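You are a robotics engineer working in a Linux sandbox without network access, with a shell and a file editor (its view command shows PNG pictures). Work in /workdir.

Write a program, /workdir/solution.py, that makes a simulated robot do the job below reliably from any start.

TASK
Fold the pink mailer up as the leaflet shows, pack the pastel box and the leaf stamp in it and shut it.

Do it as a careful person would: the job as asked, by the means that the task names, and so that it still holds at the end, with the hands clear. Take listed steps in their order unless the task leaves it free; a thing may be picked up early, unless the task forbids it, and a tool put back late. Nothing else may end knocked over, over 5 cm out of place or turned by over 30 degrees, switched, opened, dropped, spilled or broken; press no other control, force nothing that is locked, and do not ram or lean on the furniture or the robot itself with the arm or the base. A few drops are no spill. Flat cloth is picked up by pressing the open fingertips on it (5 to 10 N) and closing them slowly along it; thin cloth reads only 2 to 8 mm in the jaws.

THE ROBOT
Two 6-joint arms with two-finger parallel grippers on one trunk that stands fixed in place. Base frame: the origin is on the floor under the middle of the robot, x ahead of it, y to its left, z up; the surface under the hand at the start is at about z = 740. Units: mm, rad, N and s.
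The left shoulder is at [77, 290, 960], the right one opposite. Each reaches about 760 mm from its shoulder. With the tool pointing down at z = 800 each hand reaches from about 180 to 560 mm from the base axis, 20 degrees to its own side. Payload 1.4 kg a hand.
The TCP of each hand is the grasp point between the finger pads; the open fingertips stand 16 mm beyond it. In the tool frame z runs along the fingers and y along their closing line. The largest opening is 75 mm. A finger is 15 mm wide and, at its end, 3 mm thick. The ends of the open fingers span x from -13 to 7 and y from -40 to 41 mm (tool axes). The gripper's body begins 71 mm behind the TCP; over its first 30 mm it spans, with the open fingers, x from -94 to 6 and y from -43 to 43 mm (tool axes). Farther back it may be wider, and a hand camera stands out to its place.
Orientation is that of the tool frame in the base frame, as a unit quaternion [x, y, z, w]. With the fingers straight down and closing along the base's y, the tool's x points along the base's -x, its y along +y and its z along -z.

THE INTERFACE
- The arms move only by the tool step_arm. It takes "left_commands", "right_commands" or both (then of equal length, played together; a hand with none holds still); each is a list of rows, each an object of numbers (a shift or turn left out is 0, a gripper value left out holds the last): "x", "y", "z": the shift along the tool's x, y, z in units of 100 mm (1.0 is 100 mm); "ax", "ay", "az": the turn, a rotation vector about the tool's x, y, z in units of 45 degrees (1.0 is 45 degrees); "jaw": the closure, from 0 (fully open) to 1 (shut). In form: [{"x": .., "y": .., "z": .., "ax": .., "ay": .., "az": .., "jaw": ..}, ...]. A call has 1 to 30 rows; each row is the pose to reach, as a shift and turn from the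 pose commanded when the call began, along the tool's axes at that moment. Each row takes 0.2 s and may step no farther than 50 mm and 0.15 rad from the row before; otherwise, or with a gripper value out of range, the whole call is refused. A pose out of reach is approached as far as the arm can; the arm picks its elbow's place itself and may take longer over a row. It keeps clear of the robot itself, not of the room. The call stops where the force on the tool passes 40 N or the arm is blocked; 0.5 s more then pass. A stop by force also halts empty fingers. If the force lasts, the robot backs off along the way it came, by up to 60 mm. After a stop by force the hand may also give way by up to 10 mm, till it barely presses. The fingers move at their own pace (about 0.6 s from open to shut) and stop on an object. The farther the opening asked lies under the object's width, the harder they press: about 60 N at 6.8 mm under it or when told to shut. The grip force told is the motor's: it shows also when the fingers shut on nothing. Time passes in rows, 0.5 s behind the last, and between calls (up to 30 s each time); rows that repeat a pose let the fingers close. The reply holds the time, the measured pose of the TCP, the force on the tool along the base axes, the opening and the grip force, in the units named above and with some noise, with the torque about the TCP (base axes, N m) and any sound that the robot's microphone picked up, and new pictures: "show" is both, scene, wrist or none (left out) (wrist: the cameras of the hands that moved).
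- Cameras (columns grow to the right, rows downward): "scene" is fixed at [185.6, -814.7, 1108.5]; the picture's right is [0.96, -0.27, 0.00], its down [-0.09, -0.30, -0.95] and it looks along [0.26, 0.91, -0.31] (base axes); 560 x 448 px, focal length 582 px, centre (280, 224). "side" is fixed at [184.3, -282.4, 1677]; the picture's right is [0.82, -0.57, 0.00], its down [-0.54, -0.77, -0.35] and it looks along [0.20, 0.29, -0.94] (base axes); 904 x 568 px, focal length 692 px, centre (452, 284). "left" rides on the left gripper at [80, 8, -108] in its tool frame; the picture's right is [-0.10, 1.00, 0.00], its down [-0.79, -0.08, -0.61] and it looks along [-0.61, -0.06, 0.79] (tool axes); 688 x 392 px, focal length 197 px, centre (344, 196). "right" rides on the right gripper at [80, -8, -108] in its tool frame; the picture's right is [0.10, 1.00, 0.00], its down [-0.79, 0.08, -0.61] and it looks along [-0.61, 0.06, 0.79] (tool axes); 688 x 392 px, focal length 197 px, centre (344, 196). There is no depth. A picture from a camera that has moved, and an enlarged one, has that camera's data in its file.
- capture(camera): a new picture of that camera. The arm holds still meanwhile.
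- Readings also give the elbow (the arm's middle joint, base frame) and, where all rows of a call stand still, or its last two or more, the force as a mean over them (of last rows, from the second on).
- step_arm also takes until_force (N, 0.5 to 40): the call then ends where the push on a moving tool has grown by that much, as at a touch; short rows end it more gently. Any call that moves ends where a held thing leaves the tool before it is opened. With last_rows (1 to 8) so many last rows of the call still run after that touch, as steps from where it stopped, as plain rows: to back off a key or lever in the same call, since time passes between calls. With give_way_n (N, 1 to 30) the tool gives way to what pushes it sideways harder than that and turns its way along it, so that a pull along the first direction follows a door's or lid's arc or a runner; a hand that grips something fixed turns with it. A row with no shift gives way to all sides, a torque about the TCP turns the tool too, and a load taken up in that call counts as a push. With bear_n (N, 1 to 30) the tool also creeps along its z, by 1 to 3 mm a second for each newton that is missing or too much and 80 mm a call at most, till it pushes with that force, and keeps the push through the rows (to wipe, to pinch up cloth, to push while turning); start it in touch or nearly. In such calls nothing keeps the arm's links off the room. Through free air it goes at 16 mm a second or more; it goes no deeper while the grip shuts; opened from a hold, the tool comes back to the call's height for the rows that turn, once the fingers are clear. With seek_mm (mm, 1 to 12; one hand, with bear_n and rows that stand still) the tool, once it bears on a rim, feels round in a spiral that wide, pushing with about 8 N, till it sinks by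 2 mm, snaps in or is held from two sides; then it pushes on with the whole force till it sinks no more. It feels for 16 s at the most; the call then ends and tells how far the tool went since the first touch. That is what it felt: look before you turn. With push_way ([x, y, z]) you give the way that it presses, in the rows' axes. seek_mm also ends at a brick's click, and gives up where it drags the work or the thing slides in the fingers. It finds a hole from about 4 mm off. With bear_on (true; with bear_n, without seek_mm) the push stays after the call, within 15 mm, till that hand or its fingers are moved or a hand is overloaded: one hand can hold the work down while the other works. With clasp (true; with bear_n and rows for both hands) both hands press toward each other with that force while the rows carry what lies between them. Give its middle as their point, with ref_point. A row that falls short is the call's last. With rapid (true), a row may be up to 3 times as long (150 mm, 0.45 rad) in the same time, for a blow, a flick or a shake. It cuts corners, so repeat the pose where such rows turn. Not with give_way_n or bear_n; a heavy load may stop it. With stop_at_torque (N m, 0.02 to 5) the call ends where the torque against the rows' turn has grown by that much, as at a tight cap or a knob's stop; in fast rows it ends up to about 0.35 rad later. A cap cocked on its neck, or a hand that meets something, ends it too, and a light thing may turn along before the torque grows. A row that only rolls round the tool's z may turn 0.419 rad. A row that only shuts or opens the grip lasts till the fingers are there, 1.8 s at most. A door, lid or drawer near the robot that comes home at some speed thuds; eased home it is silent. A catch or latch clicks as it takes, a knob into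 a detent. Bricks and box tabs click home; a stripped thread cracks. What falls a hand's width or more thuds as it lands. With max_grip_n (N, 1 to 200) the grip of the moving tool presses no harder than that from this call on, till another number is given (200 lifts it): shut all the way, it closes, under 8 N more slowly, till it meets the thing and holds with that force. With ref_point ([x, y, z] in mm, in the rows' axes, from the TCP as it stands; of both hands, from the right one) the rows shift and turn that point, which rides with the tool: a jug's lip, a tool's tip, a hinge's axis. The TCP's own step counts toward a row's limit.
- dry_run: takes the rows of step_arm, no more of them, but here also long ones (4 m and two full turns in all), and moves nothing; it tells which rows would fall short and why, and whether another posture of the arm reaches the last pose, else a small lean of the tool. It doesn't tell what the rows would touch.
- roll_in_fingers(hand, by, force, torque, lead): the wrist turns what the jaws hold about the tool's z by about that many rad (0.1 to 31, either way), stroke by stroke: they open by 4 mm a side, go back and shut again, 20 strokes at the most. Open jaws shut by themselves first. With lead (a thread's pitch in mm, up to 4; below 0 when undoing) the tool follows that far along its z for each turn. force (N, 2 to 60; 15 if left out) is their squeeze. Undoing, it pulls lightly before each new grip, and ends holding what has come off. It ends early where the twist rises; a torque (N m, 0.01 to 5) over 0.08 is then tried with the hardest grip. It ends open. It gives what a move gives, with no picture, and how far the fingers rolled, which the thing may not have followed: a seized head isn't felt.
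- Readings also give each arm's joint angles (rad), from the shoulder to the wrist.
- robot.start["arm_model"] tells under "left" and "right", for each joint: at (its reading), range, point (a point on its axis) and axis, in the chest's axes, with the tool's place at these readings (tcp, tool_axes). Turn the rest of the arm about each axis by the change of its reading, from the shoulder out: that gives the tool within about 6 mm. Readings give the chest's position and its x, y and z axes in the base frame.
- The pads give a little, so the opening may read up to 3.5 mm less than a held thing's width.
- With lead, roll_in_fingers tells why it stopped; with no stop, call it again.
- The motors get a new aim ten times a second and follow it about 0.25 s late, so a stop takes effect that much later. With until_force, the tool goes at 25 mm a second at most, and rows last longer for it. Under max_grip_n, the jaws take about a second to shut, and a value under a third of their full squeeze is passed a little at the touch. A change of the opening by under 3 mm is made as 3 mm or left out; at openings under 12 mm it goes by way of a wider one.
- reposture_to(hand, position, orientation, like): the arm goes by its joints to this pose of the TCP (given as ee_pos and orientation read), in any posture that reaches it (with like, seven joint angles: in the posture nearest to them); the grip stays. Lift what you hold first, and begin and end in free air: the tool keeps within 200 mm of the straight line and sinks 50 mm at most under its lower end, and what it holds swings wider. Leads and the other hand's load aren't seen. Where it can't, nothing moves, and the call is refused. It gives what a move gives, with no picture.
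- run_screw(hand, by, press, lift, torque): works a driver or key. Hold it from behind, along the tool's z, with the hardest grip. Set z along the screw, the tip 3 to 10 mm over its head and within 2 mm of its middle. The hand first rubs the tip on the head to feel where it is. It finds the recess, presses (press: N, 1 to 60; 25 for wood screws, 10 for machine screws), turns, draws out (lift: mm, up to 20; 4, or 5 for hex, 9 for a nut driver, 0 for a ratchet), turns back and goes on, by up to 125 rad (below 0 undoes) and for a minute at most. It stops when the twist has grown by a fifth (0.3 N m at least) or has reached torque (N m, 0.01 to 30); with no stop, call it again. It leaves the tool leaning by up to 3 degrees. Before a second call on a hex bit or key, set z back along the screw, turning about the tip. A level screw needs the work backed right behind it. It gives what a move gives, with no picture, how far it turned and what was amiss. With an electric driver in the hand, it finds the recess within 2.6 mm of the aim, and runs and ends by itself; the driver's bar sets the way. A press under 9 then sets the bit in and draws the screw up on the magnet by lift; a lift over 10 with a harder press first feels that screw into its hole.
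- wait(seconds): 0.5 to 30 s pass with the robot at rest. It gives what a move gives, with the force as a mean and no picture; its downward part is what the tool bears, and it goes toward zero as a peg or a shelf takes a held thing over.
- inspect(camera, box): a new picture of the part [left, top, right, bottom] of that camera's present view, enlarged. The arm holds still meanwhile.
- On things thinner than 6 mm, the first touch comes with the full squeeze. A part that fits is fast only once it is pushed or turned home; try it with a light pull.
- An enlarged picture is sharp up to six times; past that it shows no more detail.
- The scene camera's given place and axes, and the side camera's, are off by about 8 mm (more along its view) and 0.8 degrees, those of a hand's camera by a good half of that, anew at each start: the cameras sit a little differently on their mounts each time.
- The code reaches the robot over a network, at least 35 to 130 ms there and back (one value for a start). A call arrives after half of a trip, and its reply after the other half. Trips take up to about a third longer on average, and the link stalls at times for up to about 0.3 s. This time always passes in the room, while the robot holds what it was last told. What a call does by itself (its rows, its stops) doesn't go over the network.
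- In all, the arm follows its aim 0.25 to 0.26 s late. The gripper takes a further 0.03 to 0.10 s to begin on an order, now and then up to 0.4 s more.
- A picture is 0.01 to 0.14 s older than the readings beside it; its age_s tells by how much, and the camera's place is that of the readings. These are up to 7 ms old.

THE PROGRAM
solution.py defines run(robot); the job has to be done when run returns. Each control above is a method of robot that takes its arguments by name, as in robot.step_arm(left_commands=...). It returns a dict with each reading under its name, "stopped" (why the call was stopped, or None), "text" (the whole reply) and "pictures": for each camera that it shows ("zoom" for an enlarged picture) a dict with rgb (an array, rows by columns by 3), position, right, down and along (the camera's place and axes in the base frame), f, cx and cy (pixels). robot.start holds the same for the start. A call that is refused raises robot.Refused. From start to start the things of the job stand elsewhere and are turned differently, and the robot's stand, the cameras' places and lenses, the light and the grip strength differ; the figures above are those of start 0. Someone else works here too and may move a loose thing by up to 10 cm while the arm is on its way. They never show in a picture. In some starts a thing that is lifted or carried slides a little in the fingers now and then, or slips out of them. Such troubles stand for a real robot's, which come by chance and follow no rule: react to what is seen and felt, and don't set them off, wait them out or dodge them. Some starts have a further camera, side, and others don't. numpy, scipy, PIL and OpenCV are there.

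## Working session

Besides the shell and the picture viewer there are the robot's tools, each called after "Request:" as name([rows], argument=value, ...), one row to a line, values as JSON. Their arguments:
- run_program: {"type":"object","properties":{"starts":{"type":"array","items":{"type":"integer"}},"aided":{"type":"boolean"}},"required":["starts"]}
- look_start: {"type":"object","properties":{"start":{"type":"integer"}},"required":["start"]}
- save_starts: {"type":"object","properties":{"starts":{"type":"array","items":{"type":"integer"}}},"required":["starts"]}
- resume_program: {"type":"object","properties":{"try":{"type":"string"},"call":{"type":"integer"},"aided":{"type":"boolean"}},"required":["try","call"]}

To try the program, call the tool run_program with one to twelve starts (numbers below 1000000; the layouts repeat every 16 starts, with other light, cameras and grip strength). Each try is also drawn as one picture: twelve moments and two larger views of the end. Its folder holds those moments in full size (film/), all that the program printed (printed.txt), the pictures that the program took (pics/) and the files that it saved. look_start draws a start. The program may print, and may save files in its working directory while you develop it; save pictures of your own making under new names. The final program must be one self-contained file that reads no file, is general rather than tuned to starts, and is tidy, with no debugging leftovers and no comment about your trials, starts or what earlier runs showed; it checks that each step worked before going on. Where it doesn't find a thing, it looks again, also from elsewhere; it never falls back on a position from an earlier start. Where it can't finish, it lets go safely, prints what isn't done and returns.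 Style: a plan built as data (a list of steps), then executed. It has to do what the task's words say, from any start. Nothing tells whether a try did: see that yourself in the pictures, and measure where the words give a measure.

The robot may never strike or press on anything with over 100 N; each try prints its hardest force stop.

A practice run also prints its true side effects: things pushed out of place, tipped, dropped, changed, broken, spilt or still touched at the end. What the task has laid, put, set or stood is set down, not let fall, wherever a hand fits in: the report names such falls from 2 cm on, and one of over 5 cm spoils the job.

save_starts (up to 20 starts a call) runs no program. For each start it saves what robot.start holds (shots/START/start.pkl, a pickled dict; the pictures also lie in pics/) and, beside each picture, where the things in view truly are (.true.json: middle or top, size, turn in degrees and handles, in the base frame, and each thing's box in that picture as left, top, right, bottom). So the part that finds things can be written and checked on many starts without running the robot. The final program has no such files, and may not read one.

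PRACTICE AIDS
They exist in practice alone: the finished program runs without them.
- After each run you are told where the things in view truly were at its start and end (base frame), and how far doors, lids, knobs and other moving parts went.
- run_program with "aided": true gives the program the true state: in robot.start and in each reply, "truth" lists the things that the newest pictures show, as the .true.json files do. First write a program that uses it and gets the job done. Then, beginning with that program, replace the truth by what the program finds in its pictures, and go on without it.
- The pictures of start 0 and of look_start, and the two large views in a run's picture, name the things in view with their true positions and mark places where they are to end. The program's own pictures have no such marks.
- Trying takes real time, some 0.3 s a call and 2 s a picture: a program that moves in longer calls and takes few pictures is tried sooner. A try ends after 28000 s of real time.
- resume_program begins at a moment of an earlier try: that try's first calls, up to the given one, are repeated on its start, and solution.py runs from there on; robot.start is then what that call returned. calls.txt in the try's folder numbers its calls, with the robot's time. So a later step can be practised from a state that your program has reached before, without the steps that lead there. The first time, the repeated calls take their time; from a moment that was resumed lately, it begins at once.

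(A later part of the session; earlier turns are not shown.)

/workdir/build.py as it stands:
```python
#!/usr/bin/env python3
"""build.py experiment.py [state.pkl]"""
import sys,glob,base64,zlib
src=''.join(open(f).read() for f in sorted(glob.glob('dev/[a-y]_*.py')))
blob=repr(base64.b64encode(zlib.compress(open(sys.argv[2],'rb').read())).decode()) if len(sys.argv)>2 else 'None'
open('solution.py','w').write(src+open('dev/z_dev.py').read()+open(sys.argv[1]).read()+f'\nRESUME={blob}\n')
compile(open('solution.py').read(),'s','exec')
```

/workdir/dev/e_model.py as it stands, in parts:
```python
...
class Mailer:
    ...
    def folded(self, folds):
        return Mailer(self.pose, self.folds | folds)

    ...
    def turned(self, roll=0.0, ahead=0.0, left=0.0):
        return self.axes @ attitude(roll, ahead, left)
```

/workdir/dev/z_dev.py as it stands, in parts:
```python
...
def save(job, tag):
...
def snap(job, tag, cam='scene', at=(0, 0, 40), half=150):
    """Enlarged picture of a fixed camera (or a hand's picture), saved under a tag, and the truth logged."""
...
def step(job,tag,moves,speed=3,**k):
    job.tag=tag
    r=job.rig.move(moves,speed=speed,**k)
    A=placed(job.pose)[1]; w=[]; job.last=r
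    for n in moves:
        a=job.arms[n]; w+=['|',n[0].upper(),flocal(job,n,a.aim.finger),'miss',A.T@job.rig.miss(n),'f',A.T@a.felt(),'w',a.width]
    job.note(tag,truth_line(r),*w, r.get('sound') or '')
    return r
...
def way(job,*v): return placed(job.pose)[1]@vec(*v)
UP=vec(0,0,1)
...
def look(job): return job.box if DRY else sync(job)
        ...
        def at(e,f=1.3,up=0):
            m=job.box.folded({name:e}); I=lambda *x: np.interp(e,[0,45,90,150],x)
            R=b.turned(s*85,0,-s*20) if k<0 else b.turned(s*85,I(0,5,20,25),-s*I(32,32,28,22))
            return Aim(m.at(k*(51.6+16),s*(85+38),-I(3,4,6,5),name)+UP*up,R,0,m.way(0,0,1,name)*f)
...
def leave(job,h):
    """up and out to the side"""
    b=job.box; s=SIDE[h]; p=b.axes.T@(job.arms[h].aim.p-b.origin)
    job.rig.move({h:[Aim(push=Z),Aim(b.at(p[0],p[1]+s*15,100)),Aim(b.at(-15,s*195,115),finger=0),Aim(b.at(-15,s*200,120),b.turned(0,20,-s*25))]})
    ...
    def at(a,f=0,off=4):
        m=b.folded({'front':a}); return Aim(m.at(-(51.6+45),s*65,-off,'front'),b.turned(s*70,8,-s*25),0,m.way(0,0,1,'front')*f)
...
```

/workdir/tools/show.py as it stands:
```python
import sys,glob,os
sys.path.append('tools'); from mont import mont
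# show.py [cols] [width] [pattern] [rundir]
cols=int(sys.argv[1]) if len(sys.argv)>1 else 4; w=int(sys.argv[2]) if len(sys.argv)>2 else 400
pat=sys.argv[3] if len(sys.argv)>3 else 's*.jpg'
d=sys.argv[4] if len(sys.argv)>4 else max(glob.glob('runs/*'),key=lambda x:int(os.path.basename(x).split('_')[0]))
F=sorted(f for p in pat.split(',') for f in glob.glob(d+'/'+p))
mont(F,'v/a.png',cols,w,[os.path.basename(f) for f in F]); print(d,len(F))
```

Request:
resume_program(try="042_start3", call=208, aided=true)

```text
start 3: the program ran to its end; ended at 773 s after 27 calls; force stops 0; side effects: swap box is still touched; swap box left inner is still touched; swap box flap is still touched; picture: runs/043_start3/film.png
truly, at the start (base frame, mm): pink mailer middle [375.0, -65.0, 741.0], turned -95.0 degrees; pastel box middle [371.0, 290.0, 749.0], turned -29.0 degrees; pink mailer inside top [379.0, -66.0, 743.0], turned -95.0 degrees; leaf stamp middle [412.0, -328.0, 749.0], turned -77.0 degrees; pink mailer right wall top middle [363.0, -218.0, 741.0], turned to -0.0 degrees (shut 90.0, open 0.0); pink mailer right outer wall middle [365.0, -184.0, 741.0], turned to -0.0 degrees (shut 90.0, open 0.0); pink mailer right inner wall middle [360.0, -251.0, 741.0], turned to -0.0 degrees (shut 90.0, open 0.0); pink mailer right front ear middle [286.0, -166.0, 741.0], turned to -0.0 degrees (shut 90.0, open 0.0); pink mailer left front ear middle [303.0, 48.0, 741.0], turned to -0.0 degrees (shut 90.0, open 0.0); pink mailer left inner wall middle [389.0, 120.0, 741.0], turned to -0.0 degrees (shut 90.0, open 0.0); pink mailer left wall top middle [387.0, 87.0, 741.0], turned to -0.0 degrees (shut 90.0, open 0.0); pink mailer left outer wall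 middle [384.0, 53.0, 741.0], turned to -0.0 degrees (shut 90.0, open 0.0); pink mailer right back ear middle [447.0, -179.0, 741.0], turned to 0.0 degrees (shut 90.0, open 0.0); pink mailer front wall middle [293.0, -59.0, 741.0], turned to 0.0 degrees (shut 90.0, open 0.0); pink mailer left back ear middle [463.0, 35.0, 741.0], turned to 0.0 degrees (shut 90.0, open 0.0); pink mailer back wall middle [457.0, -72.0, 741.0], turned to -0.0 degrees (shut 90.0, open 0.0)
truly, at the end (base frame, mm): pink mailer middle [395.0, -26.0, 741.0], turned -91.0 degrees; pastel box middle [371.0, 290.0, 749.0], turned -29.0 degrees; pink mailer inside top [399.0, -26.0, 743.0], turned -91.0 degrees; leaf stamp middle [412.0, -328.0, 749.0], turned -77.0 degrees; pink mailer left inner wall middle [397.0, 47.0, 776.0], turned to 84.8 degrees (shut 90.0, open 0.0); pink mailer left wall top middle [397.0, 60.0, 803.0], turned to 76.7 degrees (shut 90.0, open 0.0); pink mailer left outer wall middle [397.0, 63.0, 772.0], turned to 88.7 degrees (shut 90.0, open 0.0); pink mailer left front ear middle [363.0, 60.0, 774.0], turned to 89.2 degrees (shut 90.0, open 0.0); pink mailer right front ear middle [359.0, -110.0, 774.0], turned to 89.2 degrees (shut 90.0, open 0.0); pink mailer left back ear middle [431.0, 58.0, 774.0], turned to 89.1 degrees (shut 90.0, open 0.0); pink mailer right back ear middle [427.0, -113.0, 774.0], turned to 87.6 degrees (shut 90.0, open 0.0); pink mailer front wall middle [339.0, -25.0, 771.0], turned to 81.4 degrees (shut 90.0, open 0.0); pink mailer back wall middle [451.0, -28.0, 772.0], turned to 80.7 degrees (shut 90.0, open 0.0); pink mailer right outer wall middle [392.0, -145.0, 742.0], turned to 0.2 degrees (shut 90.0, open 0.0); pink mailer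 right wall top middle [391.0, -179.0, 742.0], turned to 1.2 degrees (shut 90.0, open 0.0); pink mailer left lid wing middle [466.0, 71.0, 851.0], turned to 0.1 degrees (shut 90.0, open 0.0)
truly, parts that move: pink mailer right wall top turns from 90 (shut) to 0 (open) degrees: -0 at the start, -0 to 1.5 on the way, 1.2 at the end; pink mailer right outer wall turns from 90 (shut) to 0 (open) degrees: -0 at the start, -0.2 to 0.2 on the way, 0.2 at the end; pink mailer right inner wall turns from 90 (shut) to 0 (open) degrees: -0 at the start, -0 to -0 on the way, -0 at the end; pink mailer right front ear turns from 90 (shut) to 0 (open) degrees: -0 at the start, -0 to 89.4 on the way, 89.2 at the end; pink mailer left front ear turns from 90 (shut) to 0 (open) degrees: -0 at the start, -1.3 to 161.4 on the way, 89.2 at the end; pink mailer left inner wall turns from 90 (shut) to 0 (open) degrees: -0 at the start, -0.1 to 84.8 on the way, 84.8 at the end; pink mailer left wall top turns from 90 (shut) to 0 (open) degrees: -0 at the start, -0 to 81.4 on the way, 76.7 at the end; pink mailer left outer wall turns from 90 (shut) to 0 (open) degrees: -0 at the start, -0 to 92.4 on the way, 88.7 at the end
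```

```bash
cd /workdir && ./lg; python3 tools/show.py 2 500
```

```text
[212] down M395,-27 -1 B=79.4 F=81.7 lfe=90.1 rbe=87.6 rfe=89.3 rw=26.4 | L [-28.5 227.3 0.7] miss [-4.3 1.8 -0.4] f [0.4 -0.4 -4.2] w 59.5 
[213] edge M395,-27 -1 B=79.4 F=81.7 lbe=87.1 lfe=90.1 rbe=87.6 rfe=89.3 | L [-29.2 215.2 0.3] miss [-5.2 -0.5 -0.5] f [1. -4.1 -3.7] w 59.8 
[214] a5 M395,-27 -1 B=79.4 F=81.7 lbe=87.1 lfe=90.1 li=2.4 lo=3.9 lt=2.7 rbe=87.6 rfe=89.3 | L [-28.3 214.2 13.4] miss [-4.3 -0.9 0.6] f [0.8 -4.1 -0.4] w 59.8 
[215] a15 M395,-27 -1 B=79.4 F=81.7 lbe=87.1 lfe=90.1 li=7.5 lo=9.0 lt=8.2 rbe=87.6 rfe=89.3 | L [-28.7 209.1 34.8] miss [-4.7 -2.1 0.2] f [0.6 -3.8 -0. ] w 59.8 
[216] a28 M395,-27 -1 B=79.4 F=81.7 lbe=87.1 lfe=90.1 li=12.2 lo=17.9 lt=13.3 rbe=87.6 rfe=89.3 | L [-29.3 196. 60.8] miss [-5.4 -4.6 -0.5] f [0.6 -3.1 0.4] w 59.8 
[217] a42 M395,-27 -1 B=79.4 F=81.7 lbe=87.1 lfe=90.1 li=12.4 lo=32.3 lt=13.3 rbe=87.6 rfe=89.3 | L [-27.8 177.2 84.7] miss [-3.8 -5.4 -1.7] f [0.2 -2.2 0.2] w 59.8 
[219] off M395,-27 -1 B=79.4 F=81.7 lfe=90.1 lo=13.6 rbe=87.6 rfe=89.3 rw=26.4 | L [-24.6 227.1 41.8] miss [-0.6 -3.2 2. ] f [0.2 0.3 0.3] w 59.5 
[220] hook M395,-27 -1 B=79.4 F=81.7 lfe=90.1 lo=13.5 rbe=87.6 rfe=89.3 rw=26.4 | L [-15.5 203.9 9.4] miss [-1.5 -0.2 1.4] f [0.2 -0.4 -0.5] w 0.0 
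[221] o25w10 M395,-27 -1 B=79.4 F=81.7 lfe=90.1 li=4.4 lo=28.2 lt=4.9 rbe=87.6 rfe=89.3 rw=26.4 | L [-15.3 186.3 56. ] miss [-1.3 -2.4 2.8] f [0.2 0.4 1.1] w 0.0 
[222] o50w15 M395,-27 -1 B=79.4 F=81.7 lbe=87.1 lfe=90.1 li=6.6 lo=50.6 lt=7.3 rbe=87.6 rfe=89.3 | L [-15.1 152.7 93.7] miss [-1.1 -1.1 0.7] f [0.3 -0.6 0.6] w 0.0 
[223] o75w15 M395,-27 -1 B=79.4 F=81.7 lbe=87.1 lfe=90.1 li=6.0 lo=76.4 lt=6.8 rbe=87.6 rfe=89.3 | L [-15.6 107.8 113.9] miss [-1.6 -1.1 1.7] f [0.4 -0.8 0.1] w 0.0 
[224] o91w20 M395,-27 -1 B=79.4 F=81.7 lbe=90.4 lfe=90.5 li=10.3 lo=90.5 lt=12.0 rbe=87.6 rfe=89.3 | L [-15.5 73.1 111.4] miss [-1.5 -0.4 -1.2] f [-0. -1. -0.5] w 0.0 
[225] w20 M395,-27 -1 B=79.4 F=81.7 lbe=90.4 lfe=90.5 li=10.3 lo=90.5 lt=12.0 rbe=87.6 rfe=89.3 | L [-15.5 73.1 111.4] R [-3.7 -35.2 4.7]
[226] o91w55 M395,-27 -1 B=79.3 F=81.5 lbe=101.9 lfe=105.5 li=12.4 lo=92.4 lt=36.9 rbe=87.6 rfe=89.3 | L [-14.6 47.9 99.8] miss [-0.7 -1. 2.8] f [0.6 -1.8 -2.5] w 30.1 
[227] o91w90 M395,-27 -1 B=79.8 F=81.3 lbe=92.7 lfe=90.6 li=47.5 lo=89.3 lt=79.0 rbe=87.6 rfe=89.3 | L [-16.8 22.8 107.2] miss [-1.7 -18.4 34.1] f [3.5 -2.9 -10. ] w 71.0 
[228] w90 M395,-27 -1 B=79.9 F=81.4 lbe=92.7 lfe=90.6 li=47.3 lo=89.3 lt=79.2 rbe=87.6 rfe=89.3 | L [-12.7 49.1 83.7] R [-4.1 -35.8 4.3]
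[229] o91w115 M395,-27 -1 B=80.2 F=81.4 lbe=88.9 lfe=89.1 li=48.0 lo=87.7 lt=81.4 rbe=87.6 rfe=89.2 | L [-16.2 22.1 104.2] miss [-1.3 -22.4 47.9] f [6.8 -10.9 -21. ] w 70.7 
[230] o91w140 M395,-27 -1 B=80.5 F=81.4 lbe=89.0 lfe=89.1 li=62.5 lo=88.2 lt=81.2 rbe=87.6 rfe=89.2 | L [-6.2 24.7 64.7] miss [8.6 -28. 27.8] f [1.6 2.8 -5.9] w 49.3 
[231] w140 M395,-27 -1 B=80.5 F=81.4 lbe=89.0 lfe=89.1 li=62.6 lo=88.2 lt=81.2 rbe=87.6 rfe=89.2 | L [-4.2 46.8 54. ] R [-4. -35.6 4.5]
[232] near M395,-27 -1 B=80.6 F=81.4 lbe=89.1 lfe=89.2 li=72.6 lo=88.6 lt=80.4 rbe=87.6 rfe=89.2 | L [-2.3 43.9 41.3] miss [11.9 -22.4 15.7] f [-0.1 2.2 -2.4] w 25.3 
[233] shut M395,-27 -1 B=80.7 F=81.4 lbe=89.1 lfe=89.2 li=80.7 lo=88.6 lt=76.7 rbe=87.6 rfe=89.2 | L [-2.8 68.3 29.4] miss [11.2 -16.7 8.9] f [-0.4 1.7 -1.8] w 0.0 
[234] shut M395,-27 -1 B=80.7 F=81.4 lbe=89.1 lfe=89.2 li=80.7 lo=88.6 lt=76.7 rbe=87.6 rfe=89.2 | L [-2.8 68.3 29.4] R [-4.4 -35.9 4.4]
[235] open M395,-26 -1 B=80.7 F=81.4 lbe=89.1 lfe=89.2 li=84.8 lo=88.7 lt=76.7 rbe=87.6 rfe=89.2 | L [-3.2 58.4 30.5] miss [10.8 -26.6 10. ] f [-0.2 3.1 -1.3] w 29.8 
runs/043_start3
runs/043_start3 4
```

View /workdir/v/a.png

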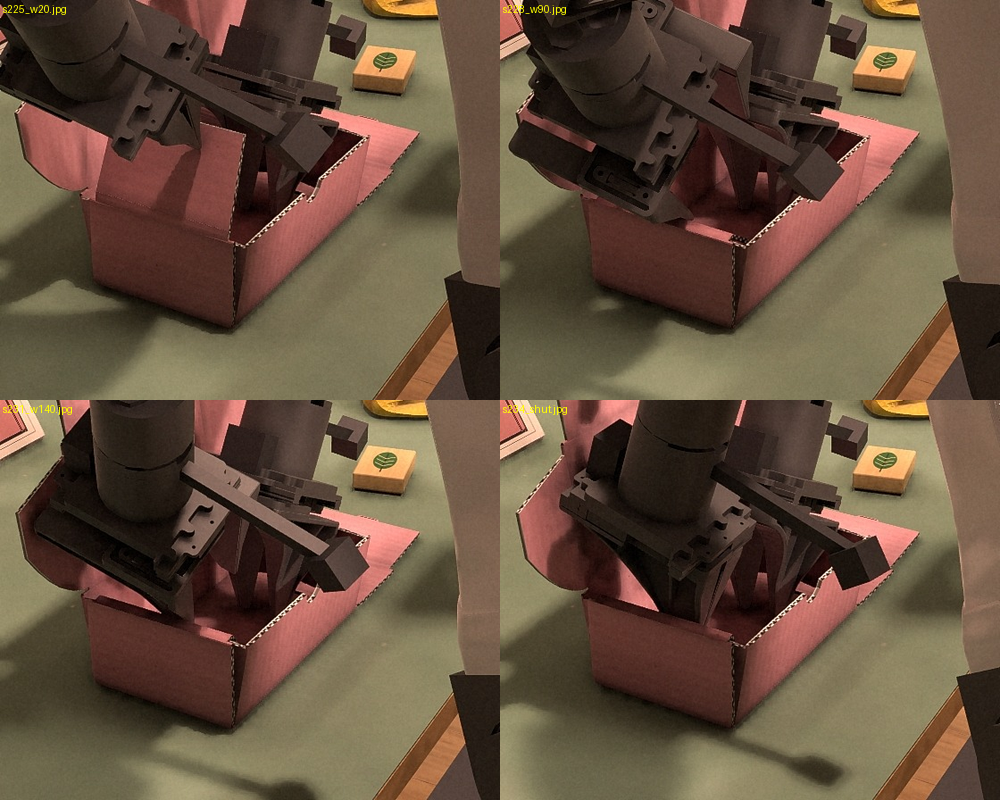

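```bash
cd /workdir; ls runs/043_start3/*.pkl; cat > ex/29.py <<'E'
def experiment(job):
    g=job.rig; b=look(job); h='left'; s=1; wall=h+' inner wall'
    R=b.turned(0,16,0)
    step(job,'low',{h:[Aim(b.at(-5,58,30),R,0,Z,0,False),Aim(b.at(-5,60,16))]},speed=8)
    for v,f in ((68,1),(73,2),(75,4),(75,7)):
        r=step(job,f'push{f}',{h:Aim(b.at(-5,v,16),push=b.way(0,f,0))},speed=4,hold=2)
    snap(job,'pushed',half=170)
    step(job,'back',{h:Aim(b.at(-5,50,16),push=Z)},speed=4,hold=2)
    step(job,'up',{h:Aim(b.at(-5,50,90))},speed=14,hold=2)
    save(job,'pushed')
    leave(job,h)
    snap(job,'left',half=170)
E
./build.py ex/29.py runs/043_start3/st_rolled_235.pkl && python3 tools/dry.py
```

```text
runs/043_start3/st_lifted_219.pkl
runs/043_start3/st_rolled_235.pkl
runs/043_start3/st_w140_231.pkl
236 low: room 1.0 l4 hands 3 beam 98 table 40 l:lid=1@d66 l:lwall top=1@d54 l:linner wall=-1@d36
237 push1: room 1.02 l4 hands 3 beam 104 table 40 l:lid=1@d66 l:lfront ear=1@d42 l:lwing=1@d66 l:louter wall=1@d48 l:lwall top=-1@d42 l:linner wall=-1@d36
238 push2: room 1.04 l4 hands 8 beam 105 table 40 l:lid=1@d66 l:lfront ear=-1@d36 l:lwing=1@d66 l:louter wall=-1@d42 l:lwall top=-1@d42
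239 push4: room 1.05 l4 hands 12 beam 105 table 40 l:lid=1@d66 l:lwing=1@d66 l:louter wall=-1@d36 l:lwall top=0@d42
240 push7: room 1.05 l4 hands 12 beam 105 table 40 l:lid=1@d66 l:lwing=1@d66 l:louter wall=-1@d36 l:lwall top=0@d42
242 back: room 1.0 l4 hands 1 beam 104 table 40 l:lid=1@d66
243 up: room 0.76 l4 hands 2 beam 104 table 53 
244 up: room 0.76 l4 hands 21 beam 101 table 114 
dry ok 245
```

Request:
resume_program(try="043_start3", call=235, aided=true)

```text
start 3: the program ran to its end; ended at 783 s after 8 calls; force stops 0; side effects: swap box is still touched; swap box left inner is still touched; picture: runs/044_start3/film.png
truly, at the start (base frame, mm): pink mailer middle [375.0, -65.0, 741.0], turned -95.0 degrees; pastel box middle [371.0, 290.0, 749.0], turned -29.0 degrees; pink mailer inside top [379.0, -66.0, 743.0], turned -95.0 degrees; leaf stamp middle [412.0, -328.0, 749.0], turned -77.0 degrees; pink mailer right wall top middle [363.0, -218.0, 741.0], turned to -0.0 degrees (shut 90.0, open 0.0); pink mailer right outer wall middle [365.0, -184.0, 741.0], turned to -0.0 degrees (shut 90.0, open 0.0); pink mailer right inner wall middle [360.0, -251.0, 741.0], turned to -0.0 degrees (shut 90.0, open 0.0); pink mailer right front ear middle [286.0, -166.0, 741.0], turned to -0.0 degrees (shut 90.0, open 0.0); pink mailer left front ear middle [303.0, 48.0, 741.0], turned to -0.0 degrees (shut 90.0, open 0.0); pink mailer left inner wall middle [389.0, 120.0, 741.0], turned to -0.0 degrees (shut 90.0, open 0.0); pink mailer left wall top middle [387.0, 87.0, 741.0], turned to -0.0 degrees (shut 90.0, open 0.0); pink mailer left outer wall middle [384.0, 53.0, 741.0], turned to -0.0 degrees (shut 90.0, open 0.0);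 pink mailer right back ear middle [447.0, -179.0, 741.0], turned to 0.0 degrees (shut 90.0, open 0.0); pink mailer front wall middle [293.0, -59.0, 741.0], turned to 0.0 degrees (shut 90.0, open 0.0); pink mailer left back ear middle [463.0, 35.0, 741.0], turned to 0.0 degrees (shut 90.0, open 0.0); pink mailer back wall middle [457.0, -72.0, 741.0], turned to -0.0 degrees (shut 90.0, open 0.0)
truly, at the end (base frame, mm): pink mailer middle [395.0, -26.0, 741.0], turned -91.0 degrees; pastel box middle [371.0, 290.0, 749.0], turned -29.0 degrees; pink mailer inside top [399.0, -26.0, 743.0], turned -91.0 degrees; leaf stamp middle [412.0, -328.0, 749.0], turned -77.0 degrees; pink mailer left inner wall middle [397.0, 48.0, 776.0], turned to 89.5 degrees (shut 90.0, open 0.0); pink mailer left outer wall middle [397.0, 63.0, 772.0], turned to 88.9 degrees (shut 90.0, open 0.0); pink mailer left front ear middle [363.0, 60.0, 774.0], turned to 89.2 degrees (shut 90.0, open 0.0); pink mailer left wall top middle [397.0, 60.0, 803.0], turned to 74.6 degrees (shut 90.0, open 0.0); pink mailer left back ear middle [431.0, 58.0, 774.0], turned to 89.2 degrees (shut 90.0, open 0.0); pink mailer right front ear middle [359.0, -110.0, 774.0], turned to 89.2 degrees (shut 90.0, open 0.0); pink mailer right back ear middle [427.0, -113.0, 774.0], turned to 87.6 degrees (shut 90.0, open 0.0); pink mailer front wall middle [339.0, -24.0, 771.0], turned to 81.4 degrees (shut 90.0, open 0.0); pink mailer back wall middle [451.0, -27.0, 772.0], turned to 80.7 degrees (shut 90.0, open 0.0); pink mailer right outer wall middle [392.0, -145.0, 742.0], turned to 0.2 degrees (shut 90.0, open 0.0); pink mailer right wall top middle [391.0, -179.0, 742.0], turned to 1.2 degrees (shut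 90.0, open 0.0); pink mailer left lid wing middle [467.0, 72.0, 851.0], turned to 0.1 degrees (shut 90.0, open 0.0)
truly, parts that move: pink mailer right wall top turns from 90 (shut) to 0 (open) degrees: -0 at the start, -0 to 1.3 on the way, 1.2 at the end; pink mailer right outer wall turns from 90 (shut) to 0 (open) degrees: -0 at the start, -0 to 0.2 on the way, 0.2 at the end; pink mailer right inner wall turns from 90 (shut) to 0 (open) degrees: -0 at the start, -0 to -0 on the way, -0 at the end; pink mailer right front ear turns from 90 (shut) to 0 (open) degrees: -0 at the start, -0 to 89.3 on the way, 89.2 at the end; pink mailer left front ear turns from 90 (shut) to 0 (open) degrees: -0 at the start, -0 to 105.5 on the way, 89.2 at the end; pink mailer left inner wall turns from 90 (shut) to 0 (open) degrees: -0 at the start, -0.1 to 89.5 on the way, 89.5 at the end; pink mailer left wall top turns from 90 (shut) to 0 (open) degrees: -0 at the start, -0 to 81.4 on the way, 74.6 at the end; pink mailer left outer wall turns from 90 (shut) to 0 (open) degrees: -0 at the start, -0 to 92.4 on the way, 88.9 at the end
 in step
    r=job.rig.move(moves,speed=speed,**k)
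  File "solution.py", line 294, in move
    return self.play({n: r + r[-1:] * hold for n, r in rows.items()}, **options)
           ~~~~~~~~~^^^^^^^^^^^^^^^^^^^^^^^^^^^^^^^^^^^^^^^^^^^^^^^^^^^^^^^^^^^^
  File "solution.py", line 321, in play
    raise Trouble(reply["stopped"] or "a pose is out of reach")
<run_path>.Trouble: a pose is out of reach
```

```bash
cd /workdir && ./lg; python3 tools/show.py 2 600
```

```text
[237] TEXT the left forearm leant on something, up to 7 N
[237] low M395,-26 -1 B=80.6 F=81.4 lbe=88.9 lfe=89.1 li=74.7 lo=87.9 lt=71.4 rbe=87.6 rfe=89.2 | L [-2.1 53.9 27.7] miss [2.9 -6.1 11.7] f [1. 0.1 -4.5] w 0.0 
[238] TEXT the left forearm leant on something, up to 5 N
[238] push1 M395,-26 -1 B=80.6 F=81.4 lbe=89.1 lfe=89.2 li=84.2 lo=88.7 lt=75.2 rbe=87.6 rfe=89.2 | L [-2.2 64.4 19.6] miss [2.8 -3.6 3.6] f [-0.3 1.6 -0.4] w 0.0 
[239] push2 M395,-26 -1 B=80.7 F=81.4 lbe=89.1 lfe=89.2 li=88.4 lo=88.8 lt=75.5 rbe=87.6 rfe=89.2 | L [-1.6 68.4 19.1] miss [3.4 -4.6 3.1] f [-0.3 2.6 -0.4] w 0.0 
[240] push4 M395,-26 -1 B=80.7 F=81.4 lbe=89.1 lfe=89.2 li=88.4 lo=88.8 lt=75.5 rbe=87.6 rfe=89.2 | L [-2.5 69.7 18.8] miss [2.5 -5.3 2.8] f [0. 4.5 -0.9] w 0.0 
[241] push7 M395,-26 -1 B=80.7 F=81.4 lbe=89.1 lfe=89.2 li=88.4 lo=88.8 lt=75.5 rbe=87.6 rfe=89.2 | L [-3.6 71. 18.2] miss [1.4 -4. 2.2] f [-0. 7.4 -0.7] w 0.0 
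[242] pushed M395,-26 -1 B=80.7 F=81.4 lbe=89.1 lfe=89.2 li=88.4 lo=88.8 lt=75.5 rbe=87.6 rfe=89.2 | L [-3.6 71. 18.2] R [-4.1 -36.5 4.1]
[243] TEXT left hand out of reach, approached as far as the arm can: row 6 (row 6: the arm would meet the other arm; short by 4.0 mm and 0.017 rad) / the left forearm leant on something, up to 6 N
Traceback (most recent call last):
 File "solution.py", line 822, in run
 try: experiment(job)
 ~~~~~~~~~~^^^^^
 File "solution.py", line 956, in experiment
 step(job,'back',{h:Aim(b.at(-5,50,16),push=Z)},speed=4,hold=2)
 ~~~~^^^^^^^^^^^^^^^^^^^^^^^^^^^^^^^^^^^^^^^^^^^^^^^^^^^^^^^^^^
 File "solution.py", line 826, in step
 r=job.rig.move(moves,speed=speed,**k)
 File "solution.py", line 294, in move
 return self.play({n: r + r[-1:] * hold for n, r in rows.items()}, **options)
 ~~~~~~~~~^^^^^^^^^^^^^^^^^^^^^^^^^^^^^^^^^^^^^^^^^^^^^^^^^^^^^^^^^^^^
 File "solution.py", line 321, in play
 raise Trouble(reply["stopped"] or "a pose is out of reach")
<run_path>.Trouble: a pose is out of reach

runs/044_start3
runs/044_start3 1
```

View /workdir/v/a.png

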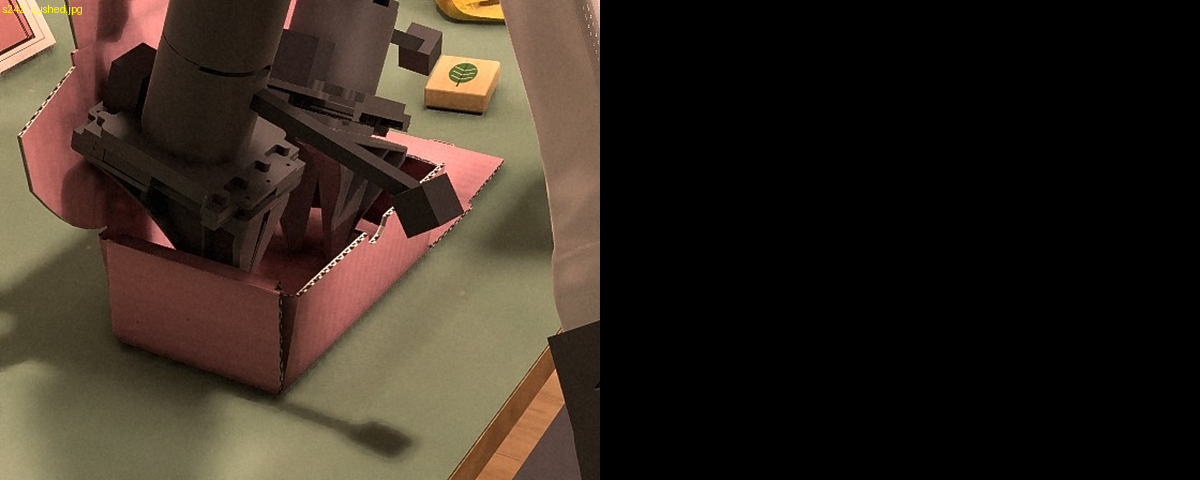

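```bash
cd /workdir && cat >> dev/z_dev.py <<'E'
def roll_strip(job,h):
    g=job.rig; b=job.box; s=SIDE[h]; wall=h+' inner wall'
    def at(o,w,rho,lam,gap=0,f=1,off=2.5,ahead=16):
        m=b.folded({h+' outer wall':o,h+' wall top':w/2,wall:w/2}); R=b.turned(0,ahead,-s*lam)
        return Aim(m.at(-12,s*(156.1+rho),-off,wall),R,gap,m.way(0,0,f,wall),-np.sign(R[:,1]@b.way(0,s,0)))
    a=at(0,0,85,52,f=0,off=-8); c=at(0,0,48,52,f=0,off=-8)
    step(job,'hook',{h:[Aim(a.p+UP*20,a.R,0,Z,a.finger),a,c]},speed=10)
    for o,w,rho,lam,gap,f in [(25,10,45,52,0,1),(50,15,45,48,0,1),(75,15,45,40,0,1),(89,25,45,28,0,1.2),(89,58,45,16,0,1.8),(89,58,45,16,72,1.8),(89,90,44,14,72,2.4),(89,115,43,12,66,2.4),(89,140,42,9,50,1.5)]:
        job.box=b.folded({h+' outer wall':o,h+' wall top':w/2,wall:w/2})
        step(job,f'o{o}w{w}',{h:at(o,w,rho,lam,gap,f)},speed=8,hold=3 if (w,gap)==(58,72) else 0)
    a=at(90,180,42,2,10,0,off=0)
    step(job,'near',{h:at(90,160,42,5,28,0,off=0)},speed=6)
    step(job,'shut',{h:Aim(a.p,a.R,10,Z,shut=True)},speed=4,hold=4,max_grip_n=30)
    snap(job,'shut',half=170)
    step(job,'open',{h:Aim(gap=36,finger=0,shut=False)},hold=4,max_grip_n=200)
    step(job,'up',{h:Aim(b.at(-12,s*88,90))},speed=14)
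E
cat > ex/30.py <<'E'
def experiment(job):
    g=job.rig; b=look(job); h='left'
    roll_strip(job,h)
    leave(job,h)
    snap(job,'left',half=170)
    save(job,'lwall')
E
./build.py ex/30.py runs/043_start3/st_lifted_219.pkl && python3 tools/dry.py
```

```text
225 o89w58: room 1.05 l4 hands 29 beam 106 table 117 
226 o89w58: room 1.06 l4 hands 29 beam 104 table 98 
227 o89w90: room 1.12 l4 hands 16 beam 100 table 76 
228 o89w115: room 1.15 l3 hands 15 beam 99 table 61 
229 o89w140: room 1.16 l3 hands 17 beam 98 table 51 
230 near: room 1.14 l4 hands 24 beam 98 table 46 
231 shut: room 1.1 l4 hands 24 beam 98 table 44 l:lfront ear=2@d42 l:lwall top=-0@d48 l:linner wall=-1@d36
233 open: room 1.1 l4 hands 24 beam 98 table 44 
234 up: room 0.87 l4 hands 26 beam 98 table 58 
dry ok 236
```

Request:
resume_program(try="043_start3", call=219, aided=true)

```text
start 3: the program ran to its end; ended at 781 s after 18 calls; force stops 0; side effects: swap box is still touched; picture: runs/045_start3/film.png
truly, at the start (base frame, mm): pink mailer middle [375.0, -65.0, 741.0], turned -95.0 degrees; pastel box middle [371.0, 290.0, 749.0], turned -29.0 degrees; pink mailer inside top [379.0, -66.0, 743.0], turned -95.0 degrees; leaf stamp middle [412.0, -328.0, 749.0], turned -77.0 degrees; pink mailer right wall top middle [363.0, -218.0, 741.0], turned to -0.0 degrees (shut 90.0, open 0.0); pink mailer right outer wall middle [365.0, -184.0, 741.0], turned to -0.0 degrees (shut 90.0, open 0.0); pink mailer right inner wall middle [360.0, -251.0, 741.0], turned to -0.0 degrees (shut 90.0, open 0.0); pink mailer right front ear middle [286.0, -166.0, 741.0], turned to -0.0 degrees (shut 90.0, open 0.0); pink mailer left front ear middle [303.0, 48.0, 741.0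], turned to -0.0 degrees (shut 90.0, open 0.0); pink mailer left inner wall middle [389.0, 120.0, 741.0], turned to -0.0 degrees (shut 90.0, open 0.0); pink mailer left wall top middle [387.0, 87.0, 741.0], turned to -0.0 degrees (shut 90.0, open 0.0); pink mailer left outer wall middle [384.0, 53.0, 741.0], turned to -0.0 degrees (shut 90.0, open 0.0); pink mailer right back ear middle [447.0, -179.0, 741.0], turned to 0.0 degrees (shut 90.0, open 0.0); pink mailer front wall middle [293.0, -59.0, 741.0], turned to 0.0 degrees (shut 90.0, open 0.0); pink mailer left back ear middle [463.0, 35.0, 741.0], turned to 0.0 degrees (shut 90.0, open 0.0); pink mailer back wall middle [457.0, -72.0, 741.0], turned to -0.0 degrees (shut 90.0, open 0.0)
truly, at the end (base frame, mm): pink mailer middle [395.0, -27.0, 741.0], turned -91.0 degrees; pastel box middle [371.0, 290.0, 749.0], turned -29.0 degrees; pink mailer inside top [399.0, -27.0, 743.0], turned -91.0 degrees; leaf stamp middle [412.0, -328.0, 749.0], turned -77.0 degrees; pink mailer right front ear middle [359.0, -111.0, 774.0], turned to 89.2 degrees (shut 90.0, open 0.0); pink mailer right back ear middle [427.0, -113.0, 774.0], turned to 87.6 degrees (shut 90.0, open 0.0); pink mailer front wall middle [339.0, -25.0, 771.0], turned to 81.3 degrees (shut 90.0, open 0.0); pink mailer back wall middle [452.0, -28.0, 772.0], turned to 79.6 degrees (shut 90.0, open 0.0); pink mailer right outer wall middle [392.0, -146.0, 742.0], turned to 0.2 degrees (shut 90.0, open 0.0); pink mailer right wall top middle [391.0, -179.0, 742.0], turned to 1.2 degrees (shut 90.0, open 0.0); pink mailer left wall top middle [398.0, 100.0, 792.0], turned to 39.0 degrees (shut 90.0, open 0.0); pink mailer lid middle [465.0, -28.0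, 851.0], turned to 1.2 degrees (shut 90.0, open 0.0); pink mailer right lid wing middle [453.0, -125.0, 852.0], turned to 26.3 degrees (shut 90.0, open 0.0); pink mailer left inner wall middle [397.0, 76.0, 812.0], turned to 56.3 degrees (shut 90.0, open 0.0); pink mailer left front ear middle [363.0, 60.0, 774.0], turned to 88.9 degrees (shut 90.0, open 0.0); pink mailer left back ear middle [431.0, 58.0, 774.0], turned to 87.2 degrees (shut 90.0, open 0.0)
truly, parts that move: pink mailer right wall top turns from 90 (shut) to 0 (open) degrees: -0 at the start, -0 to 1.3 on the way, 1.2 at the end; pink mailer right outer wall turns from 90 (shut) to 0 (open) degrees: -0 at the start, -0 to 0.2 on the way, 0.2 at the end; pink mailer right inner wall turns from 90 (shut) to 0 (open) degrees: -0 at the start, -0 to -0 on the way, -0 at the end; pink mailer right front ear turns from 90 (shut) to 0 (open) degrees: -0 at the start, -0 to 89.3 on the way, 89.2 at the end; pink mailer left front ear turns from 90 (shut) to 0 (open) degrees: -0 at the start, -0 to 95.8 on the way, 88.9 at the end; pink mailer left inner wall turns from 90 (shut) to 0 (open) degrees: -0 at the start, -0.1 to 110.5 on the way, 56.3 at the end; pink mailer left wall top turns from 90 (shut) to 0 (open) degrees: -0 at the start, -0 to 74.8 on the way, 39 at the end; pink mailer left outer wall turns from 90 (shut) to 0 (open) degrees: -0 at the start, -0 to 91.1 on the way, 50.5 at the end
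```

```bash
cd /workdir && ./lg; python3 tools/show.py 2 600
```

```text
[221] hook M395,-27 -1 B=79.4 F=81.7 lfe=90.1 lo=13.5 rbe=87.6 rfe=89.3 rw=26.4 | L [-13.1 203.3 8.8] miss [-1.1 -0.8 0.8] f [0.8 0.1 0.3] w 0.0 
[222] o25w10 M395,-27 -1 B=79.4 F=81.7 lfe=90.1 li=4.2 lo=28.4 lt=4.7 rbe=87.6 rfe=89.3 rw=26.4 | L [-12.9 186.4 55.9] miss [-0.9 -2.3 2.7] f [0.2 0.3 1.1] w 0.0 
[223] o50w15 M395,-27 -1 B=79.4 F=81.7 lbe=87.1 lfe=90.1 li=6.9 lo=50.6 lt=7.7 rbe=87.6 rfe=89.3 | L [-12.7 152.1 94. ] miss [-0.7 -1.7 1. ] f [0.1 -0.4 0.4] w 0.0 
[224] o75w15 M395,-27 -1 B=79.4 F=81.7 lbe=87.1 lfe=90.1 li=6.4 lo=76.4 lt=7.1 rbe=87.6 rfe=89.3 | L [-12.6 107.5 114. ] miss [-0.6 -1.4 1.8] f [-0.1 -0.3 0.5] w 0.0 
[225] o89w25 M395,-27 -1 B=79.4 F=81.7 lbe=90.3 lfe=90.3 li=9.7 lo=90.4 lt=11.4 rbe=87.6 rfe=89.3 | L [-13.4 74.6 110.3] miss [-1.4 1.3 -1.6] f [-0. -1.2 -0.6] w 0.0 
[226] o89w58 M395,-27 -1 B=79.3 F=81.5 lbe=94.5 lfe=95.8 li=13.6 lo=91.1 lt=38.2 rbe=87.6 rfe=89.3 | L [-12.7 52. 95.4] miss [-0.7 1.4 -0.9] f [-0.5 -0.7 -0.6] w 0.0 
[227] o89w58 M395,-27 -1 B=79.1 F=81.3 lbe=90.1 lfe=90.2 li=11.3 lo=90.4 lt=42.7 rbe=87.6 rfe=89.2 | L [-13.2 42.7 101.5] miss [-0.7 -8.1 4.1] f [0.3 0.4 -1.7] w 72.3 
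[228] o89w90 M395,-27 -1 B=79.3 F=81.3 lbe=89.7 lfe=90.2 li=22.6 lo=90.2 lt=60.7 rbe=87.6 rfe=89.2 | L [-13.3 38.3 72.6] miss [-1.2 -2.3 0.1] f [0.3 0.3 -2.5] w 72.3 
[229] o89w115 M395,-27 -1 B=79.6 F=81.3 lbe=89.5 lfe=90.2 li=46.1 lo=89.9 lt=63.1 rbe=87.6 rfe=89.2 | L [-13.1 43.5 52.1] miss [-1.1 1. -0.2] f [0.6 0.3 -3.4] w 66.6 
[230] o89w140 M395,-27 -1 B=79.8 F=81.3 lbe=89.1 lfe=90.2 li=60.9 lo=88.6 lt=74.1 rbe=87.6 rfe=89.2 | L [-12.8 54.3 35.5] miss [-1. 1.7 -0.2] f [0.1 0.8 -1.1] w 49.6 
[231] near M395,-27 -1 B=79.9 F=81.3 lbe=89.1 lfe=89.1 li=77.8 lo=88.5 lt=74.8 rbe=87.6 rfe=89.2 | L [-10.9 64.8 29.9] miss [1.1 -0.8 5.1] f [0.7 -0.7 -2.7] w 28.5 
[232] shut M395,-27 -1 B=80.1 F=81.3 lbe=89.8 lfe=89.5 li=110.5 lo=89.9 lt=69.5 rbe=87.6 rfe=89.2 | L [-11.1 83. 25.9] miss [0.9 2.5 5.5] f [0.9 -1.2 -3.6] w 9.0 
[233] shut M395,-27 -1 B=80.1 F=81.3 lbe=89.8 lfe=89.5 li=110.5 lo=89.9 lt=69.5 rbe=87.6 rfe=89.2 | L [-11.1 87.5 25.8] R [-4.1 -35.8 4.3]
[234] open M395,-27 -1 B=80.2 F=81.3 lbe=89.2 lfe=89.2 li=96.6 lo=88.8 lt=63.6 rbe=87.6 rfe=89.2 | L [-10.4 87.9 26.6] miss [1.6 2.9 6.3] f [0.8 -1.3 -4. ] w 35.8 
[235] up M395,-27 -1 B=79.6 F=81.3 lbe=87.2 lfe=88.9 li=56.3 lo=50.5 lt=39.0 rbe=87.6 rfe=89.2 | L [-13.1 86.9 89.9] miss [-1.1 -1.1 -0.1] f [0.1 0.1 0. ] w 35.8 
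[237] left M395,-27 -1 B=79.6 F=81.3 lbe=87.2 lfe=88.9 li=56.3 lt=39.0 rbe=87.6 rfe=89.2 rw=26.3 | L [-14.7 199.2 123.6] R [-4.1 -35.8 4.3]
runs/045_start3
runs/045_start3 2
```

View /workdir/v/a.png

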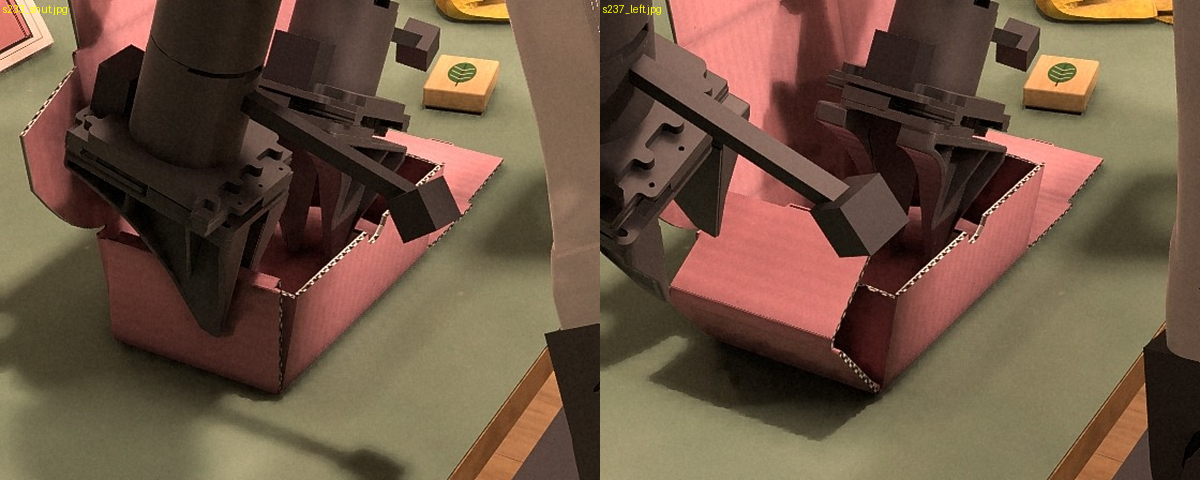

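```bash
cd /workdir && cat > ex/31.py <<'E'
def experiment(job):
    g=job.rig; b=look(job); h='left'; s=1; wall=h+' inner wall'
    def at(o,w,rho,lam,gap=0,f=1,off=2.5,ahead=16,t=None):
        t=w/2 if t is None else t
        m=b.folded({h+' outer wall':o,h+' wall top':t,wall:w-t}); R=b.turned(0,ahead,-s*lam)
        return Aim(m.at(-12,s*(156.1+rho),-off,wall),R,gap,m.way(0,0,f,wall),-np.sign(R[:,1]@b.way(0,s,0)))
    a=at(0,0,85,52,f=0,off=-8); c=at(0,0,48,52,f=0,off=-8)
    step(job,'hook',{h:[Aim(a.p+UP*20,a.R,0,Z,a.finger),a,c]},speed=10)
    step(job,'up',{h:[at(*x) for x in [(25,10,45,52,0,1),(50,15,45,48,0,1),(75,15,45,40,0,1),(89,25,45,28,0,1.2),(89,58,45,16,0,1.8),(89,58,45,16,25,1.8),(89,58,45,16,50,1.8),(89,58,45,16,72,1.8),(89,90,44,14,72,2.4)]]},speed=8)
    leave(job,'right')
    job.box=b.folded({h+' outer wall':90,h+' wall top':80,wall:10})
    step(job,'in',{h:[at(90,92,20,10,48,4,t=70),at(90,92,3,8,30,6,t=80)]},speed=8)
    step(job,'press',{h:at(90,92,3,8,30,18,t=85)},hold=8)
    save(job,'pre')
    step(job,'out',{h:[at(90,95,15,8,42,4,t=80),at(90,110,42,8,66,2.4,t=80)]},speed=8)
    step(job,'w140',{h:at(90,140,44,4,50,2,t=80)},speed=8)
    for w,gap in ((155,36),(165,28),(172,22),(178,18),(183,15)):
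        step(job,f'w{w}',{h:at(90,w,46,-5,gap,2,off=0,t=80)},speed=5,hold=3)
    save(job,'closed')
    step(job,'shut',{h:Aim(shut=True)},speed=4,hold=6,max_grip_n=8)
    step(job,'drag',{h:Aim(push=-UP*14)},speed=4,hold=2)
    snap(job,'shut',half=170)
    step(job,'open',{h:Aim(gap=36,finger=0,shut=False,push=Z)},hold=4,max_grip_n=200)
E
./build.py ex/31.py runs/043_start3/st_lifted_219.pkl && python3 tools/dry.py
```

```text
222 up: room 0.63 l5 hands 16 beam 100 table 23 
224 up: room 0.59 r6 hands 16 beam 96 table 27 
229 w155: room 0.95 l4 hands 207 beam 98 table 46 l:louter wall=4@d42 l:lwall top=4@d42 l:linner wall=-1@d42
230 w165: room 0.96 l4 hands 210 beam 98 table 43 l:louter wall=3@d42 l:lwall top=3@d42 l:linner wall=-1@d36
231 w172: room 0.97 l4 hands 213 beam 98 table 42 l:louter wall=2@d42 l:lwall top=2@d42 l:linner wall=-1@d48
232 w178: room 0.98 l4 hands 215 beam 98 table 41 l:louter wall=3@d48 l:lwall top=3@d48 l:linner wall=-1@d42
233 w183: room 0.99 l4 hands 218 beam 98 table 41 l:louter wall=4@d48 l:lwall top=1@d36 l:linner wall=-1@d42
234 shut: room 0.99 l4 hands 218 beam 98 table 41 l:louter wall=4@d48 l:lwall top=1@d36 l:linner wall=-1@d42
235 drag: room 0.99 l4 hands 218 beam 98 table 41 l:louter wall=4@d48 l:lwall top=1@d36 l:linner wall=-1@d42
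237 open: room 0.99 l4 hands 218 beam 98 table 40 l:linner wall=-1@d42
dry ok 237
```

Request:
resume_program(try="043_start3", call=219, aided=true)

```text
start 3: the program ran to its end; ended at 794 s after 19 calls; force stops 0; side effects: swap box left front ear is still touched; swap box left roll is still touched; picture: runs/046_start3/film.png
truly, at the start (base frame, mm): pink mailer middle [375.0, -65.0, 741.0], turned -95.0 degrees; pastel box middle [371.0, 290.0, 749.0], turned -29.0 degrees; pink mailer inside top [379.0, -66.0, 743.0], turned -95.0 degrees; leaf stamp middle [412.0, -328.0, 749.0], turned -77.0 degrees; pink mailer right wall top middle [363.0, -218.0, 741.0], turned to -0.0 degrees (shut 90.0, open 0.0); pink mailer right outer wall middle [365.0, -184.0, 741.0], turned to -0.0 degrees (shut 90.0, open 0.0); pink mailer right inner wall middle [360.0, -251.0, 741.0], turned to -0.0 degrees (shut 90.0, open 0.0); pink mailer right front ear middle [286.0, -166.0, 741.0], turned to -0.0 degrees (shut 90.0, open 0.0); pink mailer left front ear middle [303.0, 48.0, 741.0], turned to -0.0 degrees (shut 90.0, open 0.0); pink mailer left inner wall middle [389.0, 120.0, 741.0], turned to -0.0 degrees (shut 90.0, open 0.0); pink mailer left wall top middle [387.0, 87.0, 741.0], turned to -0.0 degrees (shut 90.0, open 0.0); pink mailer left outer wall middle [384.0, 53.0, 741.0], turned to -0.0 degrees (shut 90.0, open 0.0); pink mailer right back ear middle [447.0, -179.0, 741.0], turned to 0.0 degrees (shut 90.0, open 0.0); pink mailer front wall middle [293.0, -59.0, 741.0], turned to 0.0 degrees (shut 90.0, open 0.0); pink mailer left back ear middle [463.0, 35.0, 741.0], turned to 0.0 degrees (shut 90.0, open 0.0); pink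 mailer back wall middle [457.0, -72.0, 741.0], turned to -0.0 degrees (shut 90.0, open 0.0)
truly, at the end (base frame, mm): pink mailer middle [398.0, -47.0, 741.0], turned -87.0 degrees; pastel box middle [371.0, 290.0, 749.0], turned -29.0 degrees; pink mailer inside top [402.0, -47.0, 743.0], turned -87.0 degrees; leaf stamp middle [412.0, -328.0, 749.0], turned -77.0 degrees; pink mailer left outer wall middle [392.0, 59.0, 766.0], turned to 53.0 degrees (shut 90.0, open 0.0); pink mailer left wall top middle [391.0, 78.0, 794.0], turned to 37.9 degrees (shut 90.0, open 0.0); pink mailer left front ear middle [355.0, 41.0, 775.0], turned to 75.2 degrees (shut 90.0, open 0.0); pink mailer left inner wall middle [392.0, 58.0, 819.0], turned to 40.3 degrees (shut 90.0, open 0.0); pink mailer left back ear middle [429.0, 41.0, 775.0], turned to 86.3 degrees (shut 90.0, open 0.0); pink mailer left lid wing middle [469.0, 56.0, 850.0], turned to 1.0 degrees (shut 90.0, open 0.0); pink mailer front wall middle [338.0, -50.0, 771.0], turned to 74.2 degrees (shut 90.0, open 0.0); pink mailer back wall middle [456.0, -44.0, 771.0], turned to 76.9 degrees (shut 90.0, open 0.0); pink mailer right lid wing middle [469.0, -141.0, 852.0], turned to 26.3 degrees (shut 90.0, open 0.0); pink mailer right inner wall middle [407.0, -233.0, 742.0], turned to -0.2 degrees (shut 90.0, open 0.0); pink mailer right front ear middle [364.0, -134.0, 776.0], turned to 88.8 degrees (shut 90.0, open 0.0); pink mailer right wall top middle [405.0, -200.0, 742.0], turned to 0.5 degrees (shut 90.0, open 0.0)
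truly, parts that move: pink mailer right wall top turns from 90 (shut) to 0 (open) degrees: -0 at the start, -0 to 1.3 on the way, 0.5 at the end; pink mailer right outer wall turns from 90 (shut) to 0 (open) degrees: -0 at the start, -0 to 0.2 on the way, -0 at the end; pink mailer right inner wall turns from 90 (shut) to 0 (open) degrees: -0 at the start, -0.2 to -0 on the way, -0.2 at the end; pink mailer right front ear turns from 90 (shut) to 0 (open) degrees: -0 at the start, -0 to 89.3 on the way, 88.8 at the end; pink mailer left front ear turns from 90 (shut) to 0 (open) degrees: -0 at the start, -0 to 90.3 on the way, 75.2 at the end; pink mailer left inner wall turns from 90 (shut) to 0 (open) degrees: -0 at the start, -0 to 64.3 on the way, 40.3 at the end; pink mailer left wall top turns from 90 (shut) to 0 (open) degrees: -0 at the start, -0 to 79 on the way, 37.9 at the end; pink mailer left outer wall turns from 90 (shut) to 0 (open) degrees: -0 at the start, -0 to 90.4 on the way, 53 at the end
```

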